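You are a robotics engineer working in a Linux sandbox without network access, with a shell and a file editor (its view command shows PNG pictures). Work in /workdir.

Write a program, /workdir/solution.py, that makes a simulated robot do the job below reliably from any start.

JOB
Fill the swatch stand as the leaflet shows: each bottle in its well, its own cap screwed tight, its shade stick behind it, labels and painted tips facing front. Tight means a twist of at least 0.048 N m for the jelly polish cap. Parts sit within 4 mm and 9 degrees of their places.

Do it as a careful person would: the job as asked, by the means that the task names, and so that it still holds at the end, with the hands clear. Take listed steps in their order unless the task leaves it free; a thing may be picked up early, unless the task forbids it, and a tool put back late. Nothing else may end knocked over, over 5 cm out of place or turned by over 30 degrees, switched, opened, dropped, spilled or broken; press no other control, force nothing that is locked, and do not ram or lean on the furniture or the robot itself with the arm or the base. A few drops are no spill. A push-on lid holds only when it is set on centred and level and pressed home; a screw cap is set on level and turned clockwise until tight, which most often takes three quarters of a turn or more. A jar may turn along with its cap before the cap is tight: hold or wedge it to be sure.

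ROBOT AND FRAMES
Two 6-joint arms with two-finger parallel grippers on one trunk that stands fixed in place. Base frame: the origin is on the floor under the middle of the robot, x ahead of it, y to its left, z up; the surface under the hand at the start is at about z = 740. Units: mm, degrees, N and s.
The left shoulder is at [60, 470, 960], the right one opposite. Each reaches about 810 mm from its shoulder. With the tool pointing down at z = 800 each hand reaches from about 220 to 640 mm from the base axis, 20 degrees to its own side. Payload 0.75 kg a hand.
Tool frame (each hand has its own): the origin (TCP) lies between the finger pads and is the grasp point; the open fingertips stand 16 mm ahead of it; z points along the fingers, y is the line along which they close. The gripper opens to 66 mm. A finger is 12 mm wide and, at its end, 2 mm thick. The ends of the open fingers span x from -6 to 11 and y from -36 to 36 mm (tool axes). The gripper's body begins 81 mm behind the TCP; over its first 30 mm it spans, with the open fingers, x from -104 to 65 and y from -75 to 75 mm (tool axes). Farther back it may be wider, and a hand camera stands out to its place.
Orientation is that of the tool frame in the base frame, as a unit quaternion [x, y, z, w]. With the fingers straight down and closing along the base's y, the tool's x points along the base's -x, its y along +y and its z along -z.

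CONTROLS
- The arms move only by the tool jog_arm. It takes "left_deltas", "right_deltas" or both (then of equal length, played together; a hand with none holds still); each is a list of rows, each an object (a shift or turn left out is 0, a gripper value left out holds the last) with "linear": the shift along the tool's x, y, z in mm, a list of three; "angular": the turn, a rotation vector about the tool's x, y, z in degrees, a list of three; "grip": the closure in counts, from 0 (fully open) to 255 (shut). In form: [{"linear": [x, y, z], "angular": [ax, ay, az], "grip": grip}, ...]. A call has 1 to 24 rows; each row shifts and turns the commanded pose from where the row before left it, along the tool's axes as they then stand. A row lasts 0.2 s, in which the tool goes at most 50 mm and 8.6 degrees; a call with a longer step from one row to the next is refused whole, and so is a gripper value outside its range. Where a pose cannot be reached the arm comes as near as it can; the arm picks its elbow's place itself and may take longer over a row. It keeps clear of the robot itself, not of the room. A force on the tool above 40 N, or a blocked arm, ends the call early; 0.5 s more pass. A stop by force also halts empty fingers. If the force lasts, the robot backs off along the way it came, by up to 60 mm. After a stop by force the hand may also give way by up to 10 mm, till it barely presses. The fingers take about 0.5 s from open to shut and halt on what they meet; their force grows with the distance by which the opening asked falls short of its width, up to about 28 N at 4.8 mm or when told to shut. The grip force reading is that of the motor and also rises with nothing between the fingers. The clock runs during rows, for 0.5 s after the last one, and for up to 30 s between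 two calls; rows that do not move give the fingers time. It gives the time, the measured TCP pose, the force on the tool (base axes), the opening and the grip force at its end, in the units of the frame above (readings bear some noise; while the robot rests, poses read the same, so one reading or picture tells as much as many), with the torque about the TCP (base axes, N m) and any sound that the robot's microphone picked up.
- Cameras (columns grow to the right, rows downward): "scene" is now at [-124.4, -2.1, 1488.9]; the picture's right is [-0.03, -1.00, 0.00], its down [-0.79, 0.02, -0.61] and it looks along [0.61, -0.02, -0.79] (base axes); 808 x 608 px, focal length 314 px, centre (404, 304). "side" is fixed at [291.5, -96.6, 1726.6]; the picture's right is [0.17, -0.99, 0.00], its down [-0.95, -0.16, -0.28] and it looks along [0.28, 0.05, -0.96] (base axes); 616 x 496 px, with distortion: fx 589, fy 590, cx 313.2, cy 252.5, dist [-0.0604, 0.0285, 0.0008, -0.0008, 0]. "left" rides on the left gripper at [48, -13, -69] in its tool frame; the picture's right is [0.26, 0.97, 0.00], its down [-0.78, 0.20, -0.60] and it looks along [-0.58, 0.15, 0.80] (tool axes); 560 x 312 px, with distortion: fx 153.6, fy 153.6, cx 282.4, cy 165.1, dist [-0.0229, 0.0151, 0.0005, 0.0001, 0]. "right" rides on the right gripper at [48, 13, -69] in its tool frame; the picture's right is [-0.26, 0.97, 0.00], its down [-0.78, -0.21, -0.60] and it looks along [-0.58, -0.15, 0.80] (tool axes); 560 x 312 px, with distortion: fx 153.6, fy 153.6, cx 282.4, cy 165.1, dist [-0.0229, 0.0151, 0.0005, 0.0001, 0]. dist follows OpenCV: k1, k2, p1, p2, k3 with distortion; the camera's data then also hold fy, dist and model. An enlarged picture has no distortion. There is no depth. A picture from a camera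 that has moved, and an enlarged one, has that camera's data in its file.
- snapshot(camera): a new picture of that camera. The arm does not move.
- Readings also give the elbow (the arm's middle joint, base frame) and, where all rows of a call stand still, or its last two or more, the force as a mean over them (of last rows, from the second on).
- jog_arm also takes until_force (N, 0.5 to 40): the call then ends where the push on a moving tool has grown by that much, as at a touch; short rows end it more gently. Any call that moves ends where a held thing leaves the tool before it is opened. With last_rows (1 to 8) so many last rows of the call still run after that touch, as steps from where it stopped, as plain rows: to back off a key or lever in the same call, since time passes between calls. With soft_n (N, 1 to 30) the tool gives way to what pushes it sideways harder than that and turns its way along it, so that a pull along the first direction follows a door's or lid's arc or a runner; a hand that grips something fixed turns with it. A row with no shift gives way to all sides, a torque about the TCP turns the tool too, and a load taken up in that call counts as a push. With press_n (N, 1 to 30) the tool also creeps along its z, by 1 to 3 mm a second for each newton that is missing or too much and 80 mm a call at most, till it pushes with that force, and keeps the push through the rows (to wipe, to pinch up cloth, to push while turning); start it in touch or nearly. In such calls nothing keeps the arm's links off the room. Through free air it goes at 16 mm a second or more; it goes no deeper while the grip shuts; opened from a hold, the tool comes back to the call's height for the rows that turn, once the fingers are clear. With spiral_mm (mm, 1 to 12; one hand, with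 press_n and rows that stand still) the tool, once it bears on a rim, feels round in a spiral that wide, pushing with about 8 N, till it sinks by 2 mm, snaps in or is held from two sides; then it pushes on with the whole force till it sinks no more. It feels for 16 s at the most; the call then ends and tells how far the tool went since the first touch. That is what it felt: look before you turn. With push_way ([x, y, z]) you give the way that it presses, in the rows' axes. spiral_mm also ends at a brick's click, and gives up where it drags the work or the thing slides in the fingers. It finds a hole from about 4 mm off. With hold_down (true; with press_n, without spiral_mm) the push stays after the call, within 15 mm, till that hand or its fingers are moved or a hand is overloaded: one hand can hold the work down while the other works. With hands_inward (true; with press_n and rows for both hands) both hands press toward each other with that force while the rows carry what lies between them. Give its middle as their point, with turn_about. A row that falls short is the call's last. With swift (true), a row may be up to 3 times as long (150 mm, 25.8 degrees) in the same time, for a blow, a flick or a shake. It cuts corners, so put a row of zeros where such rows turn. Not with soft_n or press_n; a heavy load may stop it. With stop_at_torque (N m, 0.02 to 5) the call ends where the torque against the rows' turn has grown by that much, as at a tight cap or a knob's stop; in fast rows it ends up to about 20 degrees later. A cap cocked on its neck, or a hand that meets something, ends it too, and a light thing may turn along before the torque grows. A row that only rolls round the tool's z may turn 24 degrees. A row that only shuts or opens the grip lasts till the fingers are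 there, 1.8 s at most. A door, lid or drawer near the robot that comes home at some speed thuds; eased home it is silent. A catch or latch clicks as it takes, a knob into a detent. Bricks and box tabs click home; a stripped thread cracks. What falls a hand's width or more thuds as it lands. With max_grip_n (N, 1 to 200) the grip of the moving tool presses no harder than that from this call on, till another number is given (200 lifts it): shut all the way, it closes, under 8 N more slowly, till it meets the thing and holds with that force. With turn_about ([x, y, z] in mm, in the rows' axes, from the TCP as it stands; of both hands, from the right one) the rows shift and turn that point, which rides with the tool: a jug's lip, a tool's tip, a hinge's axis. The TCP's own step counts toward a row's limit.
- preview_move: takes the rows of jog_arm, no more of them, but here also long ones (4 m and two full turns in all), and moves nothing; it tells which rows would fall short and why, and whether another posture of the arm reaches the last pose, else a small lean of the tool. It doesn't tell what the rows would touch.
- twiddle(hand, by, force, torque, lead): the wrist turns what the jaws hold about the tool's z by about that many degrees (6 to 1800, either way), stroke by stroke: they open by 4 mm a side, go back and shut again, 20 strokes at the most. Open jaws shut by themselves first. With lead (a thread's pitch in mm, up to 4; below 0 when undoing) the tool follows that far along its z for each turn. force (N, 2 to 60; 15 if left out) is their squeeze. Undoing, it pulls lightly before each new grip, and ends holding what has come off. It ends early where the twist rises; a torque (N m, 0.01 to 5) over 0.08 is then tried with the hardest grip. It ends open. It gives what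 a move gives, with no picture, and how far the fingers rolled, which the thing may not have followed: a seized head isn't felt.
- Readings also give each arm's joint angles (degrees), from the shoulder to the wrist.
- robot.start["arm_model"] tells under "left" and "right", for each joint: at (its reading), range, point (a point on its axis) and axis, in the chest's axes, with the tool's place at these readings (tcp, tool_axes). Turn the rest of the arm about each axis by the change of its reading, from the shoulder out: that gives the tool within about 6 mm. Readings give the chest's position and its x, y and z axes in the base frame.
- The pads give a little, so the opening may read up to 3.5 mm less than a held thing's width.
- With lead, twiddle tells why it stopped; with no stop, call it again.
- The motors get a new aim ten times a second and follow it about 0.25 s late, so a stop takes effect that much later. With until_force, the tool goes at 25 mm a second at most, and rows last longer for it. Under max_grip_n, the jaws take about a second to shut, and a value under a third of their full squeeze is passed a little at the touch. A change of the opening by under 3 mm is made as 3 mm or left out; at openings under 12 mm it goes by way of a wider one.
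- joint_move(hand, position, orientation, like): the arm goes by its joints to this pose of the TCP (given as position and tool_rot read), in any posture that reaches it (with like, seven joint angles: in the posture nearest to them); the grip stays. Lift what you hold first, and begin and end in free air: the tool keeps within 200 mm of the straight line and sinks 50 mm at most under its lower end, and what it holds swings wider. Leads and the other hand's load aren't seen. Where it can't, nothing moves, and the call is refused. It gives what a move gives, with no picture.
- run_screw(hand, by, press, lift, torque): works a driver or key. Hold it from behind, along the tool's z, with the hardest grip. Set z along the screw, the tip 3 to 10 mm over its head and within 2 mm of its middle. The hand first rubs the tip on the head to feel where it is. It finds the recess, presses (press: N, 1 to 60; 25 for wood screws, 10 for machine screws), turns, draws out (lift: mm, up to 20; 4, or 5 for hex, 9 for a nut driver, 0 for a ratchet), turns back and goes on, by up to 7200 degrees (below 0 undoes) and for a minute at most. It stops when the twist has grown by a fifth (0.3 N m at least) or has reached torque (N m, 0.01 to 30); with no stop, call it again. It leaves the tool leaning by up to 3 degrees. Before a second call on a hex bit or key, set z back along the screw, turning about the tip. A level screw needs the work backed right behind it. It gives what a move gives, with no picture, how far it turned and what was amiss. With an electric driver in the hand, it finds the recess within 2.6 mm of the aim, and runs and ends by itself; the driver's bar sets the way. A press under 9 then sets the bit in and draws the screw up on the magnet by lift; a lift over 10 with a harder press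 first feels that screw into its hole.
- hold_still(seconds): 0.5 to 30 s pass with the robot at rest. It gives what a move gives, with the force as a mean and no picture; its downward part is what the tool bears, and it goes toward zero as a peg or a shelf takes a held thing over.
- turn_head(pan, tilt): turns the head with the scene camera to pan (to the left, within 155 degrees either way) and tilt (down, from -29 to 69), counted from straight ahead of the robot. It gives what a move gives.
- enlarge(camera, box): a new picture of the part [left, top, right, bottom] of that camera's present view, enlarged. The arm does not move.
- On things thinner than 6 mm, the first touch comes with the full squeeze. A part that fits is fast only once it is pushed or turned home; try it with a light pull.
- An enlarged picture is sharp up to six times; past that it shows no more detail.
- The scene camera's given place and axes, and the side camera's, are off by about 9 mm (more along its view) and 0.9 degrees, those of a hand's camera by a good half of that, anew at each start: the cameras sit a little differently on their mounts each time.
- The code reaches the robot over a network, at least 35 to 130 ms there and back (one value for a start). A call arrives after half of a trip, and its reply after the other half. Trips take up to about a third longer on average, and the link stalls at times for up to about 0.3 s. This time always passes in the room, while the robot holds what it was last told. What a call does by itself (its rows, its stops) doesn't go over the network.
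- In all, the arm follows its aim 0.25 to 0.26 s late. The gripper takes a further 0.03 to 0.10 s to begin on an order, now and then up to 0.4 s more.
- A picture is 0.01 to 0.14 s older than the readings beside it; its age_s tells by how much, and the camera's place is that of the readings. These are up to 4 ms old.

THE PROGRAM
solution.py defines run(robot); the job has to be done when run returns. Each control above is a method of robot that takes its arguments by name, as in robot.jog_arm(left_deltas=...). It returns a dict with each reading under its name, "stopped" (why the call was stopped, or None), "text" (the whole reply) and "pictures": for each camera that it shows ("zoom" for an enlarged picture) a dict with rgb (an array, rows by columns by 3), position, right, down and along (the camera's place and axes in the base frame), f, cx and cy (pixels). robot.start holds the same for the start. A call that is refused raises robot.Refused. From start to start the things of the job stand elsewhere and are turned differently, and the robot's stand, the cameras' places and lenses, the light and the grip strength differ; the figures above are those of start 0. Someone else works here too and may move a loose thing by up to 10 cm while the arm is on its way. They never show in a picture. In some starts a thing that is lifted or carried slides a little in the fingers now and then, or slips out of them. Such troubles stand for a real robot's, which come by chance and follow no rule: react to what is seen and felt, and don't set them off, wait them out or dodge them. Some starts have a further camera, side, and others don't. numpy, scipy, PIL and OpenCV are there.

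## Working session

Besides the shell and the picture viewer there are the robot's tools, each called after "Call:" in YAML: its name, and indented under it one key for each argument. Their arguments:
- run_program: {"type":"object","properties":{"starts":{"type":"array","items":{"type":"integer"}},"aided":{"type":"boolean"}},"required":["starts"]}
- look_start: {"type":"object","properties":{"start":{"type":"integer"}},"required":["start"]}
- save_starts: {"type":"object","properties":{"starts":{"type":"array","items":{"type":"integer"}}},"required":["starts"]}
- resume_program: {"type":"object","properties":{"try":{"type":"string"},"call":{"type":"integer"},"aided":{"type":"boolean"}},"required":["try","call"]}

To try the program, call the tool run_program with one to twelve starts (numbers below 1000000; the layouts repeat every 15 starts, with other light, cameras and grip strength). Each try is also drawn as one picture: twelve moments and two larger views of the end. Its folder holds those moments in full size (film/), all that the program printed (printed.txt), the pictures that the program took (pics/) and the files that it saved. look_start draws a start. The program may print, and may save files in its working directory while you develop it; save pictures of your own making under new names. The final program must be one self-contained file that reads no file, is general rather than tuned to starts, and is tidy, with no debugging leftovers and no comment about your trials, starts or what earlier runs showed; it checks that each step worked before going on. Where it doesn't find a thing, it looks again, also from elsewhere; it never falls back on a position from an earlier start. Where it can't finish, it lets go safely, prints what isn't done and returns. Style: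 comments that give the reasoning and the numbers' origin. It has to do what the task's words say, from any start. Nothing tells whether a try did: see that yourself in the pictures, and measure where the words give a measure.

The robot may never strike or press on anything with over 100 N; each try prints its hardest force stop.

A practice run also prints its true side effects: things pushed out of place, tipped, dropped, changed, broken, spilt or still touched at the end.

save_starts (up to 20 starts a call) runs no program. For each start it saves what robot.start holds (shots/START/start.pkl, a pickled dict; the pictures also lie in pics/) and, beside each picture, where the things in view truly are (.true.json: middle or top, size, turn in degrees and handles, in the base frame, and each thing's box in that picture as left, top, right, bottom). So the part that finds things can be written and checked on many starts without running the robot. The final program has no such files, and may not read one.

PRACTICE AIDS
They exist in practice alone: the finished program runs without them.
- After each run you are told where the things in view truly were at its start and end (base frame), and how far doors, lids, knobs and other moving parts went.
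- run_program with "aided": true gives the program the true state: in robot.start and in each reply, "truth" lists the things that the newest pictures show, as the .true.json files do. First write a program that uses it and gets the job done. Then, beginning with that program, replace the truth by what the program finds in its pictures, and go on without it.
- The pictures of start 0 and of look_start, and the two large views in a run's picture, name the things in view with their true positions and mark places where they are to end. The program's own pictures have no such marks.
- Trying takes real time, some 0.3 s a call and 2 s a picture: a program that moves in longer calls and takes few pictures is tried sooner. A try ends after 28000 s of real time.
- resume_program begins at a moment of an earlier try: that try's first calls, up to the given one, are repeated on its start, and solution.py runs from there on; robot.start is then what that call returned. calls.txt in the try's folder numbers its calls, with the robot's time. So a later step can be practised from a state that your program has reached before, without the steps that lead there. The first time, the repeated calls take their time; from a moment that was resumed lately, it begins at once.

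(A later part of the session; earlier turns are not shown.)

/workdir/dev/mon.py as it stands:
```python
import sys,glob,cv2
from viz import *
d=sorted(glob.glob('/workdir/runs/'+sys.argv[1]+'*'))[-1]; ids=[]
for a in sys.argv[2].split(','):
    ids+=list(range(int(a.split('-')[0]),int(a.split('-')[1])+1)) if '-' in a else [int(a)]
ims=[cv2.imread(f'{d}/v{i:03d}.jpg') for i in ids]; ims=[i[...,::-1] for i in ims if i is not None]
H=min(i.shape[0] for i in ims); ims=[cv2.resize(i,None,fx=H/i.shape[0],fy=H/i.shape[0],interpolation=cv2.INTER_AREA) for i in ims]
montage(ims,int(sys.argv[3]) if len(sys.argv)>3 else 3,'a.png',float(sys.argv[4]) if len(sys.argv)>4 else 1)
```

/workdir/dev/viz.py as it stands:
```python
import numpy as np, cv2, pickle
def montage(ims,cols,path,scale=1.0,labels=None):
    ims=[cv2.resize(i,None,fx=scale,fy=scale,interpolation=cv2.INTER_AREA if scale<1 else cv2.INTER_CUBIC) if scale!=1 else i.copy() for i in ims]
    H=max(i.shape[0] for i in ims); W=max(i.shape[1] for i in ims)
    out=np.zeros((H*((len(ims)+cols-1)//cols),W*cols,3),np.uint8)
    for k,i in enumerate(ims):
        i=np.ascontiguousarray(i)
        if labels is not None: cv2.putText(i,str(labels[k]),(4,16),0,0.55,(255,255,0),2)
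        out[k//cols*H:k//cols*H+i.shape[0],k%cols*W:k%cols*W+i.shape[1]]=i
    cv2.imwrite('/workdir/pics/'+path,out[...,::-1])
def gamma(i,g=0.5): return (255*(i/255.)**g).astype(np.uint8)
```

```bash
cd /workdir/runs; sed -n '709,722p;742,757p' 016_start120/out.txt | sed 's/  */ /g' | cut -c1-200; echo; sed -n '515,532p;556,563p' 016_start123/out.txt | sed 's/  */ /g' | cut -c1-200; echo;  sed -n '66,72p' 016_start123/out.txt | sed 's/  */ /g' | cut -c1-200
```

```text
TAKE stick 03 Ice #2094 clock 2848 real 3589 cpu 437
 plan right tilt 42 res 23 [-38. -5. -20. -90. 43. -3.] cpu 0.0
 see 550 #2096 kit 0.79 2.6 0.99 d [ 1.2 2.5 0.4 0.4 0.5 -3.3] at [-38.1 -4.9 -23.5 -90.8 41.9 1.9] TRUE-est [-8. -6. -0.4] y66.0 t90
 see 551 #2102 kit 0.83 2.4 0.99 d [-0. -1.1 -0.1 -0.4 -0.3 2. ] at [-38.5 -5.2 -21.6 -90.7 42.1 0.1] TRUE-est [-7.6 -5.8 -1.5] y66.0 t90
 see 552 #2106 kit 0.78 2.5 0.96 d [ 0.2 0.1 0. -0.5 -0.3 -0.4] at [-39. -5.5 -22. -90.7 42. 0.5] TRUE-est [-7.1 -5.5 -1.3] y66.0 t90
 shut 10.20 22.20
 held 553 #2115 kit 0.69 1.9 0.92 d [ 0. 0.9 3.2 1.5 2.5 -0.9] at [-38.7 -2.8 8. -93. 36.6 2.3] TRUE-est [-7.3 -6.5 -0.2] y70.0 t90
PUT stick 03 Ice {'regrip': True} #2115 clock 2871 real 3612 cpu 438
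 plan right tilt 41 res 19 [-39. -5. -23. -91. 42. 0.] cpu 0.3
 !! 2116 jog_arm stopped in row 5 (right hand): the held thing left the tool; the commanded pose is now the measured one ['heard: thud']
PRINT Trying again, since the right arm was stopped: stopped in row 5 (right hand): the held thing left the tool; the commanded pose is now the measured one.
RECOVER #2116 clock 2873 real 3616 cpu 438
LOOK_ROUND #2120 clock 2879 real 3620 cpu 438
FIND #2126 [554, 555, 556] b1:9[ 30 116 11 -99 -13 2] b2:5[-19 65 9 100 2 -5] b3:6[ 36 17 11 -100 5 2] b4:10[ -3 -27 -13 -3 0 3] b5:10[ -3 -73 -14 -2 0 0] b6:10[ -2 -119 -13 -1 0 1] c1:4[-102 -16 -26 
TAKE stick 04 Blush #2178 clock 2972 real 3813 cpu 537
 plan left tilt 58 res 17 [ 83. 280. -22. -3. 1. 3.] cpu 0.4
 see 598 #2181 kit 0.00 1.6 0.92 d [ 0.4 0.7 0.3 1.9 -3.8 0.6] at [ 84.7 276.3 -21.8 -1.8 0.5 3. ] TRUE-est [-1.6 3.3 -0.1] y-90.0 t4
 see 599 #2188 kit 1.00 5.5 0.88 d [-0.1 -0. 1.4 -2.4 4.3 -0. ] at [ 82.3 280.6 -21.8 -1.9 0.5 4.4] TRUE-est [ 0.8 -1.1 -0.1] y-90.0 t4
 see 600 #2191 kit 1.00 1.3 0.79 d [-0.1 0.2 -0.1 0. -0. 0.1] at [ 82.4 280.6 -21.8 -1.7 0.6 4.3] TRUE-est [ 0.6 -1.1 -0.2] y-90.0 t4
 shut 9.60 23.90
 held 601 #2195 kit 0.00 1.4 0.77 d [ 0.2 -2.3 -0.1 5.3 0.6 -0.3] at [ 87.8 281.2 9.7 -4.1 0.3 4.3] TRUE-est [-1.7 -1.5 0.4] y-90.0 t3
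PUT stick 04 Blush {'regrip': False} #2195 clock 3017 real 3838 cpu 538
 plan left tilt 36 res 17 [-39. -21. -23. -91. 42. 0.] cpu 0.4
 !! 2197 jog_arm stopped in row 16 (left hand): the held thing left the tool; the commanded pose is now the measured one ['heard: thud, thud']
PRINT Trying again, since the left arm was stopped: stopped in row 16 (left hand): the held thing left the tool; the commanded pose is now the measured one.
RECOVER #2197 clock 3028 real 3851 cpu 539
LOOK_ROUND #2201 clock 3034 real 3855 cpu 539
FIND #2207 [602, 603, 604] b1:8[ 31 116 11 -99 -13 2] b2:5[-19 65 9 100 2 -6] b3:6[15 18 0 0 0 86] b4:10[ -3 -27 -13 -2 1 3] b5:10[ -3 -73 -14 -2 0 1] b6:10[ -2 -119 -13 -1 0 1] c1:5[ -12 -201 14 1 -1
FIND #2215 [605, 606, 607, 608, 609, 610, 611, 612] c3:- s4:5[ -6 512 -32 38 -93 2]
TAKE stick 04 Blush #2215 clock 3042 real 3912 cpu 569

 held 306 #1587 kit 0.84 0.3 0.66/0.56 d [ 1. -0.8 0.4 0.4 0.1 -0.4] at [ 85.5 -197. 8.8 -3. -1.4 -3.7] TRUE-est [-13.3 -0.8 -11.7] y-91.0 t4
PUT stick 01 Snow {'regrip': False} #1587 clock 2453 real 2912 cpu 280
 plan right tilt 41 res 26 [-39. -52. -23. -91. 42. 0.] cpu 0.2
 held 307 #1591 kit 0.89 2.9 0.50/0.81 d [-2.3 -5.8 0.4 -1.2 1.5 9.2] at [-41. -50.5 1.6 -90.9 40.2 -11.1] TRUE-est [ 0.9 -1.6 1. ] y64.0 t93
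 held 308 #1594 kit 0.71 2.2 0.68/0.81 d [-2.5 -5.8 -0.4 -1.3 0.9 9.6] at [-39.6 -50.3 -7.4 -89.8 42.4 -11.5] TRUE-est [-1. -0.9 1.2] y63.0 t95
 held 309 #1598 kit 0.70 2.4 0.79 d [-0.7 -0.5 0.4 -0.5 2.7 0.7] at [-38.8 -49.3 -15.7 -91. 41.4 -1.4] TRUE-est [-1.2 -1.4 0.5] y64.0 t90
 held 310 #1601 kit 0.71 2.3 0.78 d [-0.2 -0. 0.1 -0.5 2.3 -0. ] at [-39.7 -49.9 -17.3 -91. 41.4 -0.8] TRUE-est [-1.3 -0.8 0.7] y64.0 t90
 held 311 #1603 kit 0.78 2.4 0.79 d [-0.1 0.2 0. -0.6 2.3 -0.4] at [-39.7 -50.1 -17.4 -90.7 42. 0.2] TRUE-est [-1.4 -0.9 0.3] y63.0 t89
 press [ 0.1 -0.4 0.2 1.9 0.9 2.3] z -23.0
 see 312 #1607 kit 0.91 2.3 0.94 d [-0.3 -1.5 0. 6.8 -1.2 2.9] at [-30.1 -52.1 -20.4 -90.7 41.9 -3.2] TRUE-est [-9. 2.1 -1. ] y64.0 t90
TAKE stick 01 Snow #1608 clock 2483 real 2957 cpu 281
 plan left tilt 42 res 16 [-30. -52. -20. -91. 42. -3.] cpu 0.0
 see 313 #1614 kit 0.96 5.1 0.98 d [ 1.2 1.8 -0.3 -0.6 2.1 -2.9] at [-30.7 -49.9 -23.3 -90.5 42.5 0.6] TRUE-est [-8.6 -0.3 0. ] y64.0 t90
 see 314 #1618 kit 0.93 2.0 0.98 d [ 0.1 0.4 -0.1 0.1 0.1 -0.3] at [-30.6 -49.8 -23.7 -90.5 42.6 1.3] TRUE-est [-8.7 -0.5 0. ] y64.0 t90
 see 315 #1621 kit 0.91 1.3 0.97 d [-0.2 -0.1 -0.2 0.4 0.2 0.3] at [-30.3 -49.6 -23.4 -90.3 42.9 1. ] TRUE-est [-9.1 -0.8 -0.1] y64.0 t90
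 shut 10.20 21.90
 held 316 #1630 kit 0.91 2.7 0.89 d [ 4. 8. 0.3 -0. -1.3 -15.9] at [-30.7 -49.7 -8. -89.4 41.5 17. ] TRUE-est [-9.1 0.9 0.5] y64.0 t77
PUT stick 01 Snow {'regrip': False} #1630 clock 2522 real 2984 cpu 282
TAKE stick 02 Coral #1710 clock 2622 real 3105 cpu 284
 plan left tilt 65 res 17 [ 83. 237. -22. -3. 0. 2.] cpu 0.0
 see 333 #1712 kit 1.00 1.0 0.95 d [ 0.1 -0.4 1.8 -1.9 -0.4 2.3] at [ 81.1 237. -20.1 -3. 0.2 4. ] TRUE-est [ 1.1 -1.2 -1.8] y-91.0 t4
 see 334 #1716 kit 0.88 1.4 0.94 d [ 0. -1. 0.5 0. -0.2 -0. ] at [ 81.1 236.8 -20.1 -4. 0.2 4.5] TRUE-est [ 1.9 -0.9 -1.8] y-91.0 t4
 see 335 #1722 kit 0.83 1.5 0.88 d [ 0.1 0. 0.1 1.2 0.3 -0.9] at [ 82.3 237.1 -21. -3.9 0.1 4.6] TRUE-est [ 0.6 -1.1 -0.9] y-91.0 t4
 shut 10.20 21.70
 held 336 #1729 kit 0.90 3.0 0.85 d [-1.7 -5.7 -0.5 11.5 -3.8 -0.1] at [ 85.3 238.4 -20.8 -7.2 -0.2 3.8] TRUE-est [-3.5 -0.3 -0.8] y-91.0 t4
PUT stick 02 Coral {'regrip': False} #1729 clock 2646 real 3126 cpu 285

 shut 21.40 22.00
 held 43 #197 kit 0.69 1.0 0.79 d [-0.3 0.5 0. -0.2 0.7 0.8] at [-129.8 -12.3 -5.6 0.5 0.9 -31.8] TRUE-est [1.1 0. 0.6] y-121.0 t0
PUT bottle 03 Ice {'regrip': False} #197 clock 278 real 268 cpu 21
 plan right tilt 52 res 15 [ 0. 23. -13. 0. 0. 0.] final cpu 0.1
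 held 44 #199 kit 0.71 2.2 0.55/0.72/0.80 d [ 2.7 7.5 2.9 -3. 0.9 -2.5] at [-3.9 23.8 15.4 7.7 -2.6 2.9] TRUE-est [-0.3 0.1 -0.2] y-90.0 t1
 held 45 #206 kit 0.75 0.8 0.72 d [-0.3 0.7 -2.9 0.1 -0.2 -0.8] at [ 0.4 23. 2.4 1.2 0.1 -2.5] TRUE-est [-0.3 -0. 0.6] y-92.0 t8
 held 46 #208 kit 0.75 0.8 0.65/0.67 d [ 0.2 0.6 -0.8 -0.5 -0.2 0.5] at [-0.6 23.1 3.7 0.5 -0.2 -0.9] TRUE-est [-1.1 -0. 0.3] y-90.0 t9
```

```bash
cd /workdir/dev; python mon.py 016_start123 306,307,308,312,315,316 3 0.9
```

```text
(no output)
```

View /workdir/pics/a.png

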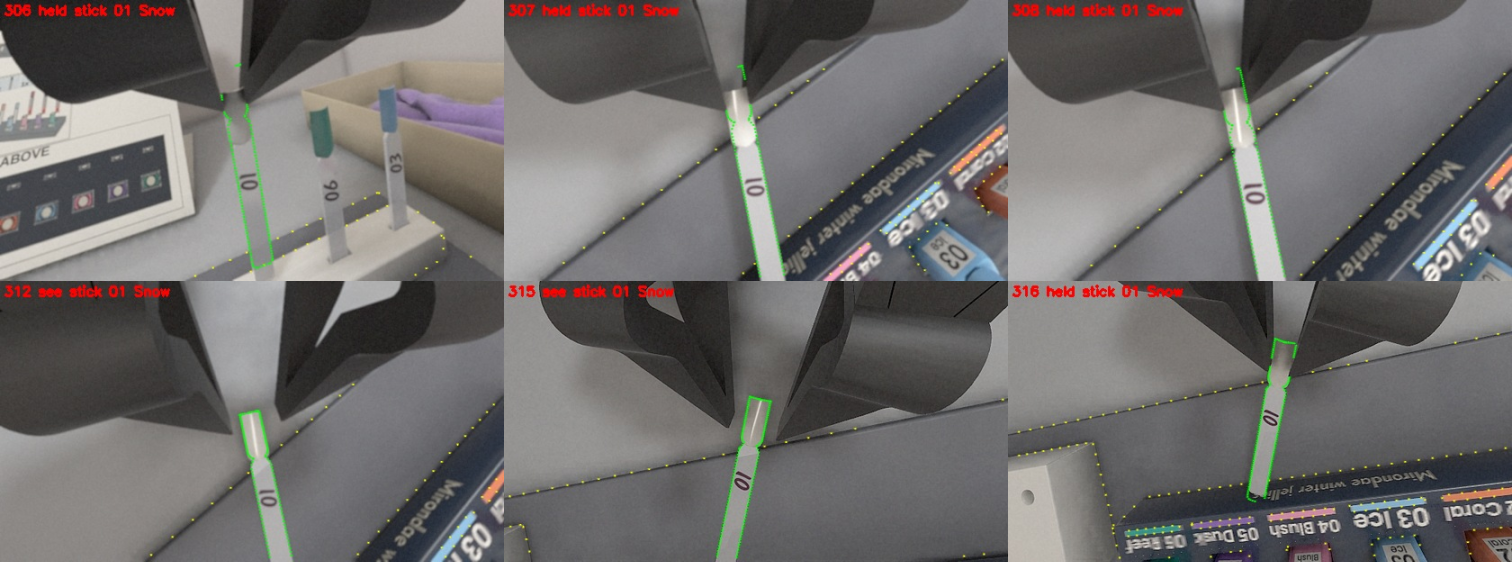

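```bash
cd /workdir; ls; ls src dev runs; wc -l src/*.py dev/*.py; cat dev/mk.sh
```

```text
dev
pics
runs
shots
solution.py
src
start0
dev:
cal0.py
cal1.pkl
cal1.py
cal1.txt
cal2.pkl
cal2.py
cal2.txt
cal3.pkl
cal3.py
cal4.py
cal5.pkl
cal5.py
cmp.py
ctl0.py
devlib.py
dims.py
dims2.py
e1.py
e10.py
e11.py
e12.py
e2.py
e3.py
e4.py
e5.py
e6.py
e7.py
e8.py
e9.py
fake.py
fing.py
kin.py
lib.py
made.pkl
mk.sh
mkviews.py
mon.py
p1.py
p2.py
prim.py
s0.py
s1.py
s2.py
s3.py
s3b.py
s4.py
s5.py
t1.py
views.pkl
vis0.py
viz.py
x1.py
x2.py
x3.py
x4.py

runs:
002_start1
003_start0
004_start0
005_start17
005_start2
006_start2
006_start33
007_start2
008_start11
008_start2
008_start3
008_start8
009_start2
010_start2
011_start2
012_start2
013_start2
014_start17
014_start2
015_start100
015_start101
015_start102
015_start103
015_start104
015_start105
015_start106
015_start109
015_start110
015_start111
015_start112
015_start113
016_start120
016_start123
016_start128
016_start131
017_start120
017_start131
018_start120
018_start131
019_start131
020_start131

src:
a_geom.py
b_model.py
c_vision.py
d_arm.py
e_world.py
f_plan.py
g_work.py
   152 src/a_geom.py
   213 src/b_model.py
   221 src/c_vision.py
   214 src/d_arm.py
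   336 src/e_world.py
    88 src/f_plan.py
   321 src/g_work.py
    38 dev/cal0.py
    75 dev/cal1.py
    98 dev/cal2.py
    47 dev/cal3.py
    19 dev/cal4.py
    28 dev/cal5.py
     8 dev/cmp.py
    38 dev/ctl0.py
   120 dev/devlib.py
    19 dev/dims.py
    52 dev/dims2.py
    28 dev/e1.py
    25 dev/e10.py
    19 dev/e11.py
     8 dev/e12.py
    54 dev/e2.py
    28 dev/e3.py
    17 dev/e4.py
    29 dev/e5.py
    26 dev/e6.py
     2 dev/e7.py
    14 dev/e8.py
    27 dev/e9.py
    40 dev/fake.py
    52 dev/fing.py
    42 dev/kin.py
    11 dev/lib.py
     8 dev/mkviews.py
     8 dev/mon.py
    17 dev/p1.py
    10 dev/p2.py
    27 dev/prim.py
     6 dev/s0.py
    15 dev/s1.py
    21 dev/s2.py
    33 dev/s3.py
     7 dev/s3b.py
    12 dev/s4.py
    13 dev/s5.py
    12 dev/t1.py
    44 dev/vis0.py
    11 dev/viz.py
    30 dev/x1.py
    39 dev/x2.py
    43 dev/x3.py
    24 dev/x4.py
  2889 total
#!/bin/bash
# mk.sh [resume checkpoint]  -> dev build
cd /workdir; (echo "import os; os.environ['OMP_NUM_THREADS']=os.environ['OPENBLAS_NUM_THREADS']='1'"; cat src/[a-y]_*.py dev/devlib.py; echo "RESUME='$1'"; echo "cv2.setNumThreads(1)"; [ -n "$2" ] && cat dev/$2) > solution.py; python -c "compile(open('/workdir/solution.py').read(),'s','exec')"
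```

```bash
cd /workdir; cat src/a_geom.py src/b_model.py
```

```text
import math
from functools import cached_property
from itertools import product

import cv2
import numpy as np
from scipy.ndimage import gaussian_filter1d
from scipy.spatial import ConvexHull
from scipy.spatial.transform import Rotation

# --------------------------------------------------------------------------------------
# Poses: 4 x 4 matrices, in mm and degrees
# --------------------------------------------------------------------------------------
X, Y, Z = np.eye(3)
RAD = math.pi / 180


def turn(vector):
    """The rotation matrix of a rotation vector."""
    return cv2.Rodrigues(np.asarray(vector, float) * RAD)[0]


def turn_of(matrix):
    """The rotation vector of a rotation matrix (or of a pose)."""
    return Rotation.from_matrix(matrix[:3, :3]).as_rotvec() / RAD


def pose(rotation=np.eye(3), position=(0, 0, 0)):
    result = np.eye(4)
    result[:3, :3], result[:3, 3] = rotation, position
    return result


def shift(vector):
    return pose(position=vector)


def above(frame, height):
    return shift(height * Z) @ frame


def inverse(frame):
    return pose(frame[:3, :3].T, -frame[:3, :3].T @ frame[:3, 3])


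def apply(frame, points):
    return np.asarray(points) @ frame[:3, :3].T + frame[:3, 3]


def unit(vectors):
    return vectors / (np.linalg.norm(vectors, axis=-1, keepdims=True) + 1e-12)


def motion(twist, pivot):
    """The motion that turns about pivot by twist[:3] and then shifts by twist[3:]."""
    rotation = turn(twist[:3])
    return pose(rotation, pivot + twist[3:] - rotation @ pivot)


def twist_between(start, end, point=(0, 0, 0)):
    """Turn from one pose to another, and the shift of a point that rides with them."""
    return np.r_[turn_of(end @ inverse(start)), apply(end, point) - apply(start, point)]


def between(start, end, share):
    return motion(share * twist_between(start, end), start[:3, 3]) @ start


def repivot(old, new):
    """The matrix that turns a small twist about one pivot into the same twist about another."""
    result = np.eye(6)
    result[3:, :3] = np.cross(np.eye(3), new - old).T * RAD
    return result


def spread(turns, shifts, axes=np.eye(3)):
    """The covariance of a twist, from standard deviations about and along the given axes."""
    both = np.kron(np.eye(2), axes)
    return both @ np.diag(np.r_[turns * np.ones(3), shifts * np.ones(3)] ** 2) @ both.T


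def hand_pose(position, yaw=0, tilt=0):
    """Fingers down, swung forward by tilt, then turned about the vertical by yaw."""
    return pose(turn(yaw * Z) @ turn((180 - tilt) * Y), position)


# --------------------------------------------------------------------------------------
# Shapes: everything is made of convex solids
# --------------------------------------------------------------------------------------
class Solid:
    """A convex solid, with its planes and with marks along its edges.

    step is the way in which the colour changes from the solid to what lies beside it in a
    picture (zero where that isn't known).
    """

    def __init__(self, corners, step=(0, 0, 0), spacing=1.5):
        self.corners = np.array(corners, float)
        self.step = unit(np.array(step, float))
        hull = ConvexHull(self.corners)
        self.planes = np.unique(hull.equations.round(4), axis=0)
        self.middle = (self.corners.min(0) + self.corners.max(0)) / 2
        self.radius = np.linalg.norm(self.corners - self.middle, axis=1).max()
        marks, left_over = [], spacing / 2
        for face, others in enumerate(hull.neighbors):
            for k, other in enumerate(others):
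                normals = hull.equations[[face, other], :3]
                if other > face and normals[0] @ normals[1] < 0.9999:
                    a, b = self.corners[np.delete(hull.simplices[face], k)]
                    length = np.linalg.norm(b - a)
                    marks += [[a + (b - a) * s / length, (b - a) / length, *normals]
                              for s in np.arange(left_over, length, spacing)]
                    left_over = (left_over - length) % spacing
        self.marks = np.array(marks)    # point, direction and the two faces' normals
        self.points = np.vstack([self.corners, self.marks[::math.ceil(4 / spacing), 0]])

    def outline(self, eye):
        """The marks that lie on the outline as seen from eye: point, direction, outward."""
        facing = ((self.marks[:, :1] - eye) * self.marks[:, 2:]).sum(2)
        marks = self.marks[facing[:, 0] * facing[:, 1] < 0]
        return np.stack([marks[:, 0], marks[:, 1], unit(marks[:, 2] + marks[:, 3]),
                         np.tile(self.step, (len(marks), 1))], 1)

    def distance(self, points):
        """How far the points lie outside (never more than the true distance)."""
        return (points @ self.planes[:, :3].T + self.planes[:, 3]).max(-1)

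    def hides(self, eye, points, reach=1.0):
        """Whether the sight lines to the points, lengthened by reach, cut the solid."""
        near = self.planes[:, :3] @ eye + self.planes[:, 3] + 0.1
        rate = (points - eye) @ self.planes[:, :3].T
        rate[abs(rate) < 1e-9] = 1e-9
        crossing = -near / rate
        return (np.where(rate < 0, crossing, 0).max(1).clip(0)
                < np.where(rate > 0, crossing, reach).min(1).clip(None, reach))


def box(xs, ys, zs, **more):
    return Solid([(x, y, z) for x in xs for y in ys for z in zs], **more)


def ring(radius, z, sides=24):
    angles = np.arange(sides) * 2 * math.pi / sides
    return np.c_[radius * np.cos(angles), radius * np.sin(angles), np.full(sides, z)]


def rounded(half_x, half_y, radius, z):
    """The corners of a level rectangle with rounded corners."""
    angles = np.linspace(0, math.pi / 2, 4)
    return np.array([(sx * (half_x - radius + radius * math.cos(a)),
                      sy * (half_y - radius + radius * math.sin(a)), z)
                     for sx in (1, -1) for sy in (1, -1) for a in angles])


# --------------------------------------------------------------------------------------
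# The kit, measured in enlarged pictures. All work is done in the kit's frame: its origin is
# the middle of the row of wells on the stand's top, x points to the back, y to the left.
# --------------------------------------------------------------------------------------
NAMES = ('01 Snow', '02 Coral', '03 Ice', '04 Blush', '05 Dusk', '06 Reef')
COLOURS = np.array([(235, 232, 228), (225, 100, 45), (115, 170, 220),
                    (220, 115, 160), (115, 60, 175), (25, 140, 120)], float)
# The colours less their grey. Beside a coloured part its hue fades; beside a white one any
# edge counts.
HUES = unit(COLOURS - COLOURS.mean(1, keepdims=True)) * (np.arange(6) > 0)[:, None]
LIGHTER, DARKER = np.ones(3), -np.ones(3)
HERE = np.eye(4)
MAT_Z, TABLE_Z, RACK_Z = -24.0, -32.0, 5.7
WELLS = [np.array([0, 46 * (2.5 - i), 0]) for i in range(6)]
SLOTS = [well + 44.7 * X for well in WELLS]
TABLE = box((-400, 400), (-900, 900), (TABLE_Z - 50, TABLE_Z), spacing=500)
MAT = box((-95, 124.7), (-309.7, 309.7), (TABLE_Z, MAT_Z), step=LIGHTER, spacing=6)
STAND = box((-30.4, 60.85), (-141.8, 141.8), (MAT_Z, 0), spacing=4)
RACK = box((-78, 7.9), (-298.2, -172.4), (MAT_Z, RACK_Z), step=DARKER, spacing=4)
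HOLDERS = [box((74.8, 96.6), (s * 178.4, s * 298), (MAT_Z, -5.2), step=DARKER, spacing=4)
           for s in (1, -1)]
FURNITURE = [TABLE, MAT, STAND, RACK] + HOLDERS
LEAFLET = box((145, 400), (-450, 450), (TABLE_Z, 330), spacing=500)     # it stands somewhere in here
PLATFORM = box((-300, 230), (-700, 700), (600, 850), spacing=500)       # the robot's, in the base frame


def patch(middle, half_x, half_y, step, spacing):
    """A flat rectangle on the stand's top."""
    return box(middle[0] + np.array([-half_x, half_x]), middle[1] + np.array([-half_y, half_y]),
               (0, 0.02), step=step, spacing=spacing)


BARS = [patch(well - 26.2 * X, 1.75, 18.95, (50, 60, 80) - colour, 3)
        for well, colour in zip(WELLS, COLOURS)]
LANDMARKS = (FURNITURE[1:] + BARS + [patch(well, 8.7, 11.75, LIGHTER, 3) for well in WELLS]
             + [patch(slot, 1.65, 5.75, LIGHTER, 2.5) for slot in SLOTS])


def level_at(point):
    """The height of what bears a thing that is put down over a point."""
    tops = [solid.corners[:, 2].max() for solid in FURNITURE
            if solid.distance(np.r_[point[:2], solid.middle[2]]) < 0]
    return max(tops, default=TABLE_Z)


def grid(xs, ys, zs):
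    return np.array([(x, y, z) for x in xs for y in ys for z in zs], float)


# --------------------------------------------------------------------------------------
# The hand, in the tool's frame
# --------------------------------------------------------------------------------------
def finger(side, sections, **more):
    """A finger of the shut hand, from cross-sections (z, x from, x to, y from, y to)."""
    return Solid([(x, side * y, z) for z, x0, x1, y0, y1 in sections
                  for x in (x0, x1) for y in (y0, y1)], **more)


# The fingers are wedges that lean inward, so they pinch with their ends.
WEDGE = ((16, -0.3, 9.7, -0.1, 1.55), (-20, -14.1, 15.9, 3.5, 17.6))
PINCH = np.array([4.7, 0, 16])      # the middle between their ends
FINGER_ENDS = {side: finger(side, WEDGE, step=LIGHTER, spacing=1) for side in (1, -1)}
FINGER_ROOTS = {side: finger(side, (WEDGE[1], (-45, -25, 30, 4, 26), (-81, -30, 32, 4, 26)), spacing=6)
                for side in (1, -1)}
PALM = [box((-30, 30), (-75, 75), (-160, -81), spacing=12),      # rail and motor
        box((34, 65), (-27, 27), (-100, -62), spacing=6),        # camera
        box((-104, -30), (-30, 30), (-150, -81), spacing=12)]    # bracket


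def finger_solids(frame, opening, *sets):
    return [(fingers[side], frame @ shift(side * opening / 2 * Y)) for fingers in sets for side in (1, -1)]


def hand_solids(frame, opening):
    return finger_solids(frame, opening, FINGER_ENDS, FINGER_ROOTS) + [(solid, frame) for solid in PALM]


def grasp_of(height, yaw, tilt, depth=2):
    """The tool's pose in a part's frame with the fingers' ends depth mm past the part's axis."""
    return hand_pose(height * Z, yaw, tilt) @ shift(depth * Z - PINCH)


# --------------------------------------------------------------------------------------
# The parts. A part's z runs up its axis and its front faces -x.
# --------------------------------------------------------------------------------------
class Part:
    """What each kind of part tells of itself:

    solids    its shape
    painted   the middle of its coloured body
    printed   points on its number, and the way in which that faces
    rests     the turns in which it can lie or stand on a level top, the usual one first
    seats     the holes in which it may stand; goal is the one where it belongs
    grasps    (the tool's pose in its frame, its width there, a cost, whether it may be set
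              into its goal so); with a positive tilt the camera is on the side of its foot
    entries   (a point of it, the height of the mouth that this has to enter at its goal)
    stages    (pose, cost) of places where it can be put down for a new grip
    lift      how far it has to rise to be well clear of a seat
    """
    spins = [HERE]      # turns that leave it as it is

    def __init__(self, shade):
        self.shade, self.name = shade, f'{type(self).__name__.lower()} {NAMES[shade]}'
        self.place = None       # its pose in the kit's frame or, when held, in the tool's
        self.holder = None
        self.doubt = None       # of its pose in the hand, about the pinch
        self.final_grip = False

    @property
    def pose(self):
        return self.holder.tool @ self.place if self.holder else self.place

    @property
    def painted_solids(self):
        return self.solids

    def resting(self, rotation, point, over, level):
        """Its pose when it rests on a level top with a point of it over a place."""
        lowest = min((solid.corners @ rotation[2]).min() for solid in self.solids)
        return pose(rotation, np.r_[over[:2] - (rotation @ point)[:2], level - lowest])

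    def is_at(self, seat):
        """Whether it stands in a seat. There it can't be more than a little out of true."""
        if self.place is None or self.holder:
            return False
        miss = inverse(seat) @ self.place
        askew = np.linalg.norm(turn_of(miss)) if len(self.spins) == 1 else math.acos(min(miss[2, 2], 1)) / RAD
        return askew < 12 and np.linalg.norm(miss[:3, 3] * (1, 1, 0.6)) < 3.5


class Bottle(Part):
    """Body and neck; the origin is under its foot."""
    painted, lift = 18 * Z, 28
    printed = grid([-8], np.arange(-5, 5.1, 0.5), np.arange(16, 26.1, 0.5)), -X
    rests = [np.eye(3), turn(90 * Y), turn(-90 * Y), turn(90 * X), turn(-90 * X)]
    grasps = [(grasp_of(21, yaw, tilt), 16 if yaw % 180 else 22, yaw % 180 / 60 + abs(tilt - 36) / 60,
               yaw == 0 and 20 <= tilt <= 60)
              for yaw in (0, 90, 180, 270)
              for tilt in (-90, -70, -55, -25, 0, 12, 20, 28, 36, 44, 52, 60, 75, 90, 110)]
    entries = [(0 * Z, 0)]

    def __init__(self, shade):
        super().__init__(shade)
        levels = ((2.2, 0), (0.7, 0.9), (0, 2.6), (0, 28.3), (0.8, 30.1), (2.6, 30.9))
        body = [rounded(8 - inset, 11.1 - inset, 3.9 - 0.7 * inset, z) for inset, z in levels]
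        self.solids = [Solid(np.vstack(corners), -HUES[shade])
                       for corners in (body, [ring(5.15, 30.5), ring(5.15, 39.8)])]
        self.goal = shift(WELLS[shade] - 13 * Z)
        self.seats = [self.goal]

    def stages(self, middle):
        return [(pose(turn(yaw * Z), (x, middle + y, z)), cost)
                for x, z, cost in ((-66, MAT_Z, 0), (-130, TABLE_Z, 0.6), (-180, TABLE_Z, 1))
                for y in (-120, -60, -30, 0, 30, 60, 120) for yaw in range(0, 360, 15)]


class Cap(Part):
    """Body and brush; the origin is the middle of its rim."""
    painted, lift = 15 * Z, 36
    printed = grid(np.arange(-4, 4.1, 0.5), np.arange(-4, 4.1, 0.5), [34.3]), Z
    rests = [turn(90 * Y), turn(180 * Y)]
    spins = [pose(turn(angle * Z)) for angle in range(0, 360, 15)]
    grasps = [(grasp_of(21, 0, tilt), 16.4, abs(tilt - 32) / 60, 12 <= tilt <= 65)
              for tilt in (-90, -70, -55, 0, 12, 20, 28, 36, 44, 52, 58, 65, 75, 90, 110, 130)]
    entries = [(-24 * Z, 27), (0 * Z, 27)]

    def __init__(self, shade):
        super().__init__(shade)
        self.solids = [Solid(np.vstack(corners), -HUES[shade]) for corners in (
            [ring(8.2, 0), ring(8.2, 33.7), ring(7.6, 34.3)], [ring(1.5, 0.4, 8), ring(1.5, -24, 8)])]
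        self.goal = shift(WELLS[shade] + 20 * Z)        # set on, its rim is at 22; tight, at 18
        self.seats = [self.goal] + [shift(hole) for hole in grid((-60.5, -10.5), (-190, -235, -280), [RACK_Z])]
        self.tight = False

    def stages(self, middle):
        """It can only be laid on its side, where it may roll, so these are dear."""
        return [(self.resting(turn(yaw * Z) @ self.rests[0], self.painted, np.array([-170, middle + y]), TABLE_Z), 4)
                for y in (-150, 0, 150) for yaw in range(0, 360, 30)]


class Stick(Part):
    """A clear blade and the two halves of an arched, painted tip; the origin is under its foot."""
    painted, lift = 88 * Z, 32
    printed = grid([-0.7], np.arange(-4, 4.1, 0.4), np.arange(51, 63.1, 0.4)), -X
    rests = [turn(90 * Y), turn(-90 * Y)]
    grasps = [(grasp_of(87, 0, tilt, 3), 11, abs(tilt - 40) / 40, tilt <= 68)
              for tilt in (28, 36, 44, 50, 56, 62, 68, 75)]
    entries = [(0 * Z, 0)]

    def __init__(self, shade):
        super().__init__(shade)
        blade = [(x, side * y, z) for x in (-0.7, 0.7) for side in (1, -1)
                 for y, z in ((3.7, 0), (5.15, 1.6), (5.15, 73.5), (2.5, 78))]
        arch = ((-1.5, -0.3, 76.3), (-1.2, 2, 76.6), (-0.1, 4.2, 77.8), (0.9, 5.4, 79.7))
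        halves = [[(x + d, side * y, z) for x, y, low in arch for d in (0, 0.5) for z in (low, 100.5)]
                  for side in (1, -1)]
        self.solids = [Solid(blade)] + [Solid(half, -HUES[shade], 1) for half in halves]
        self.goal = shift(SLOTS[shade] - 18 * Z)
        # In the holders the sticks lean forward by their play.
        self.seats = [self.goal] + [pose(turn(-2.3 * Y), (84.3, side * y, -22))
                                    for side in (1, -1) for y in (195, 238, 281)]

    @property
    def painted_solids(self):
        return self.solids[1:]

    def stages(self, middle):
        """It is laid face up on the mat with its tip over the front edge, where the fingers
        can reach round the tip. Its middle stays 12 mm inside of that edge."""
        return [(pose(turn(yaw * Z) @ self.rests[0], (-95, middle + y, MAT_Z + 0.7)) @ shift(-62 * Z), 0)
                for y in range(-60, 61, 15) for yaw in (145, 155, 165, 195, 205, 215)]
```

```bash
cd /workdir; cat src/c_vision.py
```

```text
# --------------------------------------------------------------------------------------
# Seeing: the outlines of the solids are laid onto the edges in a picture
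# --------------------------------------------------------------------------------------
def camera_pose(picture):
    u, _, v = np.linalg.svd(np.array([picture['right'], picture['down'], picture['along']]).T)
    return pose(u @ v, picture['position'])


def enlarge(robot, camera, point, focal):
    """An enlarged picture of about that focal length round a point in the camera's frame."""
    whole = robot.start['pictures'][camera]
    size = np.array(whole['rgb'].shape[1::-1])
    span = size / np.clip(focal / whole['f'], 1, 6)
    middle = whole['f'] * point[:2] / max(point[2], 1) + (whole['cx'], whole['cy'])
    corner = np.clip(middle - span / 2, 0, size - span)
    corners = [int(value) for value in (*corner, *(corner + span))]
    return robot.enlarge(camera=camera, box=corners)['pictures']['zoom']


class View:
    """An enlarged picture (these have no distortion) and its camera's pose. grey is the colour
    of the bare table in this camera, by which its cast and brightness are evened out."""
    TABLE_GREY = 150

    def __init__(self, picture, frame, grey=TABLE_GREY, arm=None):
        self.image = (picture['rgb'] * (self.TABLE_GREY / grey)).astype(np.float32)
        self.size = np.array(self.image.shape[1::-1])
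        self.focal = picture['f']
        self.centre = np.array([picture['cx'], picture['cy']]) - 0.5    # pixel middles
        self.pose, self.arm = frame, arm

    @property
    def pixels(self):
        return np.dstack(np.meshgrid(*map(np.arange, self.size)))

    @cached_property
    def colours(self):
        """For each pixel its chroma and its shade: 0 for grey and white, -1 for other colours."""
        smooth = cv2.GaussianBlur(self.image, (0, 0), 0.8)
        grey = smooth.mean(2)
        chroma = np.linalg.norm(smooth - grey[..., None], axis=2)
        hues = smooth @ HUES.T.astype(np.float32)
        plain = chroma < np.maximum(0.15 * grey, 11)        # what the cast and the grain make
        return chroma, np.select([plain, hues.max(2) > 0.9 * chroma], [0, hues.argmax(2)], -1)

    def cover(self, solids):
        """Which pixels lie within the outlines of (solid, pose) pairs."""
        mask = np.zeros(self.image.shape[:2], np.uint8)
        for solid, frame in solids:
            corners = self.project(apply(frame, solid.corners))[0].clip(-9999, 9999)
            cv2.fillConvexPoly(mask, cv2.convexHull(corners.round().astype(np.int32)), 1)
        return mask > 0

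    def project(self, points):
        """Pixels and depths of points."""
        local = (points - self.pose[:3, 3]) @ self.pose[:3, :3]
        depth = np.maximum(local[..., 2], 1e-3)
        return self.centre + self.focal * local[..., :2] / depth[..., None], depth

    def shows(self, points, border=4):
        pixels, depth = self.project(points)
        return ((pixels > border) & (pixels < self.size - 1 - border)).all(-1) & (depth > 20)

    def on_level(self, pixels, z):
        """The points at height z that these pixels show."""
        flat = (pixels - self.centre) / self.focal
        rays = np.concatenate([flat, np.ones_like(flat[..., :1])], -1) @ self.pose[:3, :3].T
        return self.pose[:3, 3] + rays * (z - self.pose[2, 3]) / rays[..., 2:]

    def sample(self, pixels, image=None):
        image = self.image if image is None else image
        grid = pixels.reshape(len(pixels), -1, 2).astype(np.float32)
        values = cv2.remap(image, grid, None, cv2.INTER_LINEAR, borderMode=cv2.BORDER_REPLICATE)
        return values.reshape(pixels.shape[:-1] + image.shape[2:])

    def normals(self, marks):
        """Pixels of outline marks, and the outward unit normals there."""
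        pixels = self.project(marks[:, 0])[0]
        along = unit(self.project(marks[:, 0] + 0.05 * marks[:, 1])[0] - pixels)
        outward = self.project(marks[:, 0] + 0.05 * marks[:, 2])[0] - pixels
        normals = along[:, ::-1] * (1, -1)
        return pixels, normals * np.sign((normals * outward).sum(1, keepdims=True))

    def edges(self, marks, radius):
        """For each mark the nearest fitting edge within radius pixels: pixel, normal, weight."""
        pixels, normals = self.normals(marks)
        across = np.arange(-radius - 3, radius + 3.1, 0.5)
        lines = pixels[:, None] + across[:, None] * normals[:, None]
        aside = 1.5 * normals[:, None, ::-1] * (1, -1)
        profile = sum(self.sample(lines + k * aside) for k in (-1, 0, 1)) / 3
        slope = 2 * gaussian_filter1d(profile, 1.6, axis=1, order=1)
        step = marks[:, 3:]
        strength = np.where(step.any(2), (slope * step).sum(2).clip(0), np.linalg.norm(slope, axis=2))
        peaks = (strength >= np.roll(strength, 1, 1)) & (strength > np.roll(strength, -1, 1))
        merit = (np.sqrt(strength) * np.exp(-0.5 * (across / radius) ** 2)
                 * (peaks & (abs(across) <= radius)))
        best, rows = merit.argmax(1).clip(1, len(across) - 2), np.arange(len(marks))
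        before, peak, after = (strength[rows, best + k] for k in (-1, 0, 1))
        vertex = (0.5 * (before - after) / np.minimum(before - 2 * peak + after, -1e-6)).clip(-1, 1)
        # The grain makes slopes of about one grey level a pixel; ten are a clear edge.
        weights = ((peak - 1.5) / 10).clip(0, 1) * (merit.max(1) > 0)
        return pixels + (across[best] + vertex / 2)[:, None] * normals, normals, weights

    def evidence(self, marks, points, blur):
        """How well the marks lie on edges (0 to 1), for many sets of their points."""
        pixels, steps = self.project(points)[0], marks[:, 3]
        left, top = low = (pixels.min((0, 1)) - 4 * blur).clip(0, self.size - 8).astype(int)
        right, bottom = (pixels.max((0, 1)) + 4 * blur).clip(low + 8, self.size).astype(int)
        smooth = cv2.GaussianBlur(self.image[top:bottom, left:right], (0, 0), blur)
        normals, fit = self.normals(marks)[1], np.zeros(points.shape[:2])
        for step in np.unique(steps, axis=0):
            chosen = (steps == step).all(1)
            channel = smooth @ (step if step.any() else unit(LIGHTER)).astype(np.float32)
            across, down = (cv2.Sobel(channel, -1, *order, scale=blur / 8) for order in ((1, 0), (0, 1)))
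            slopes = np.dstack([across, down]) / np.sqrt(across ** 2 + down ** 2 + 9)[..., None]
            slope = np.einsum('smk,mk->sm', self.sample(pixels[:, chosen] - low, slopes), normals[chosen])
            fit[:, chosen] = slope.clip(0) ** 2 if step.any() else 0.6 * slope ** 2
        return fit * ((pixels > 0) & (pixels < self.size)).all(-1)


def moved(frame, marks):
    """Outline marks after a motion."""
    result = marks.copy()
    result[:, :3] = marks[:, :3] @ frame[:3, :3].T
    result[:, 0] += frame[:3, 3]
    return result


def hidden(eye, points, screens):
    """Which points are hidden from eye by any of the (solid, pose) pairs."""
    result = np.zeros(len(points), bool)
    middles = np.array([apply(frame, solid.middle) - eye for solid, frame in screens]).reshape(-1, 3)
    asides = (middles ** 2).sum(1)[:, None] - (middles @ unit(points - eye).T) ** 2
    for (solid, frame), aside in zip(screens, asides):
        near = aside < solid.radius ** 2
        if near.any():
            back = inverse(frame)
            result[near] |= solid.hides(apply(back, eye), apply(back, points[near]))
    return result


def visible_marks(view, solids, frame, screens, alike=False):
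    """The outline marks that a view shows of solids at a pose. Between solids that are alike
    in colour there is no edge."""
    eye = apply(inverse(frame), view.pose[:3, 3])
    marks = [solid.outline(eye) for solid in solids]
    if alike:
        marks = [m[~np.any([other.hides(eye, m[:, 0], 9 if (other.step == solid.step).all() else 1)
                            for other in solids], 0)] for solid, m in zip(solids, marks)]
    marks = moved(frame, np.concatenate(marks))
    marks = marks[view.shows(marks[:, 0])]
    return marks[~hidden(view.pose[:3, 3], marks[:, 0], screens)]


def pixel_rates(view, points, normals, pivot):
    """How fast points move along the normals in the picture as a twist about pivot grows."""
    pixels, depth = view.project(points)
    outward = ((pixels - view.centre) * normals).sum(1)
    rates = np.c_[view.focal * normals, -outward] / depth[:, None] @ view.pose[:3, :3].T
    return np.c_[np.cross(points - pivot, rates) * RAD, rates]


def rough_twist(sights, pivot, doubt):
    """Find the twist that lays marks on edges by drawing many and breeding from the best."""
    random = np.random.default_rng(0)
    sights = [(view, marks[random.permutation(len(marks))[:200]]) for view, marks in sights]
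    rates = [pixel_rates(view, marks[:, 0], view.normals(marks)[1], pivot) for view, marks in sights]
    stiffness, best, scatter = np.linalg.inv(doubt), np.zeros((1, 6)), doubt
    for stage in range(7):
        widths = [math.sqrt(np.median((rate @ scatter * rate).sum(1))) for rate in rates]
        if max(widths) < 1.5:
            break
        count = int(np.clip(150 * max(widths), 400, 800 if stage else 3000))
        twists = best[random.integers(len(best), size=count)]
        twists[len(best):] += random.multivariate_normal(
            np.zeros(6), scatter / (4 if stage else 1), count - len(best))
        turns = Rotation.from_rotvec(-twists[:, :3] * RAD).as_matrix()
        fits = [view.evidence(marks, (marks[:, 0] - pivot) @ turns + pivot + twists[:, None, 3:],
                              np.clip(width / 3, 1, 7))
                for (view, marks), width in zip(sights, widths)]
        merit = 100 * np.hstack(fits).mean(1) - 0.5 * (twists @ stiffness * twists).sum(1)
        best = twists[np.argsort(-merit)[:30]]
        scatter = np.cov(best.T) + doubt / 2000
    return best[0]


def align(sights_at, pivot, doubt):
    """Move a model onto the edges in one or more views.

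    sights_at(motion) lists (view, visible marks) of the model after that motion; doubt is the
    covariance of its twist about pivot. Gives the twist, its new covariance and the share of
    the marks that then lie on edges.
    """
    def sights(twist):
        return [(v, m) for v, m in sights_at(motion(twist, pivot)) if len(m) >= 6]

    first, stiffness = sights(np.zeros(6)), np.linalg.inv(doubt)
    if not first:
        return np.zeros(6), doubt, 0.0
    twist = rough_twist(first, pivot, doubt)
    for radius in (5, 3, 2):
        back = inverse(motion(twist, pivot))
        matches = [(v, apply(back, m[:, 0]), *v.edges(m, radius)) for v, m in sights(twist)]
        if not matches:
            return np.zeros(6), doubt, 0.0
        clarity = np.concatenate([match[4] for match in matches])
        for _ in range(4):
            rates, misses = [], []
            for view, points, found, normals, _ in matches:
                points = apply(motion(twist, pivot), points)
                rates.append(pixel_rates(view, points, normals, pivot + twist[3:]))
                misses.append(((found - view.project(points)[0]) * normals).sum(1))
            rates, misses = np.vstack(rates), np.concatenate(misses)
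            # Cauchy weights shut out false edges; neighbouring marks share their errors, so
            # each counts as good to one pixel only.
            weights = clarity / (1 + (4 * misses / radius) ** 2)
            covariance = np.linalg.inv(rates.T * weights @ rates + stiffness)
            twist = twist + covariance @ (rates.T @ (weights * misses) - stiffness @ twist)
    return twist, covariance, float(np.mean((clarity > 0.1) & (abs(misses) < 1.2)))
```

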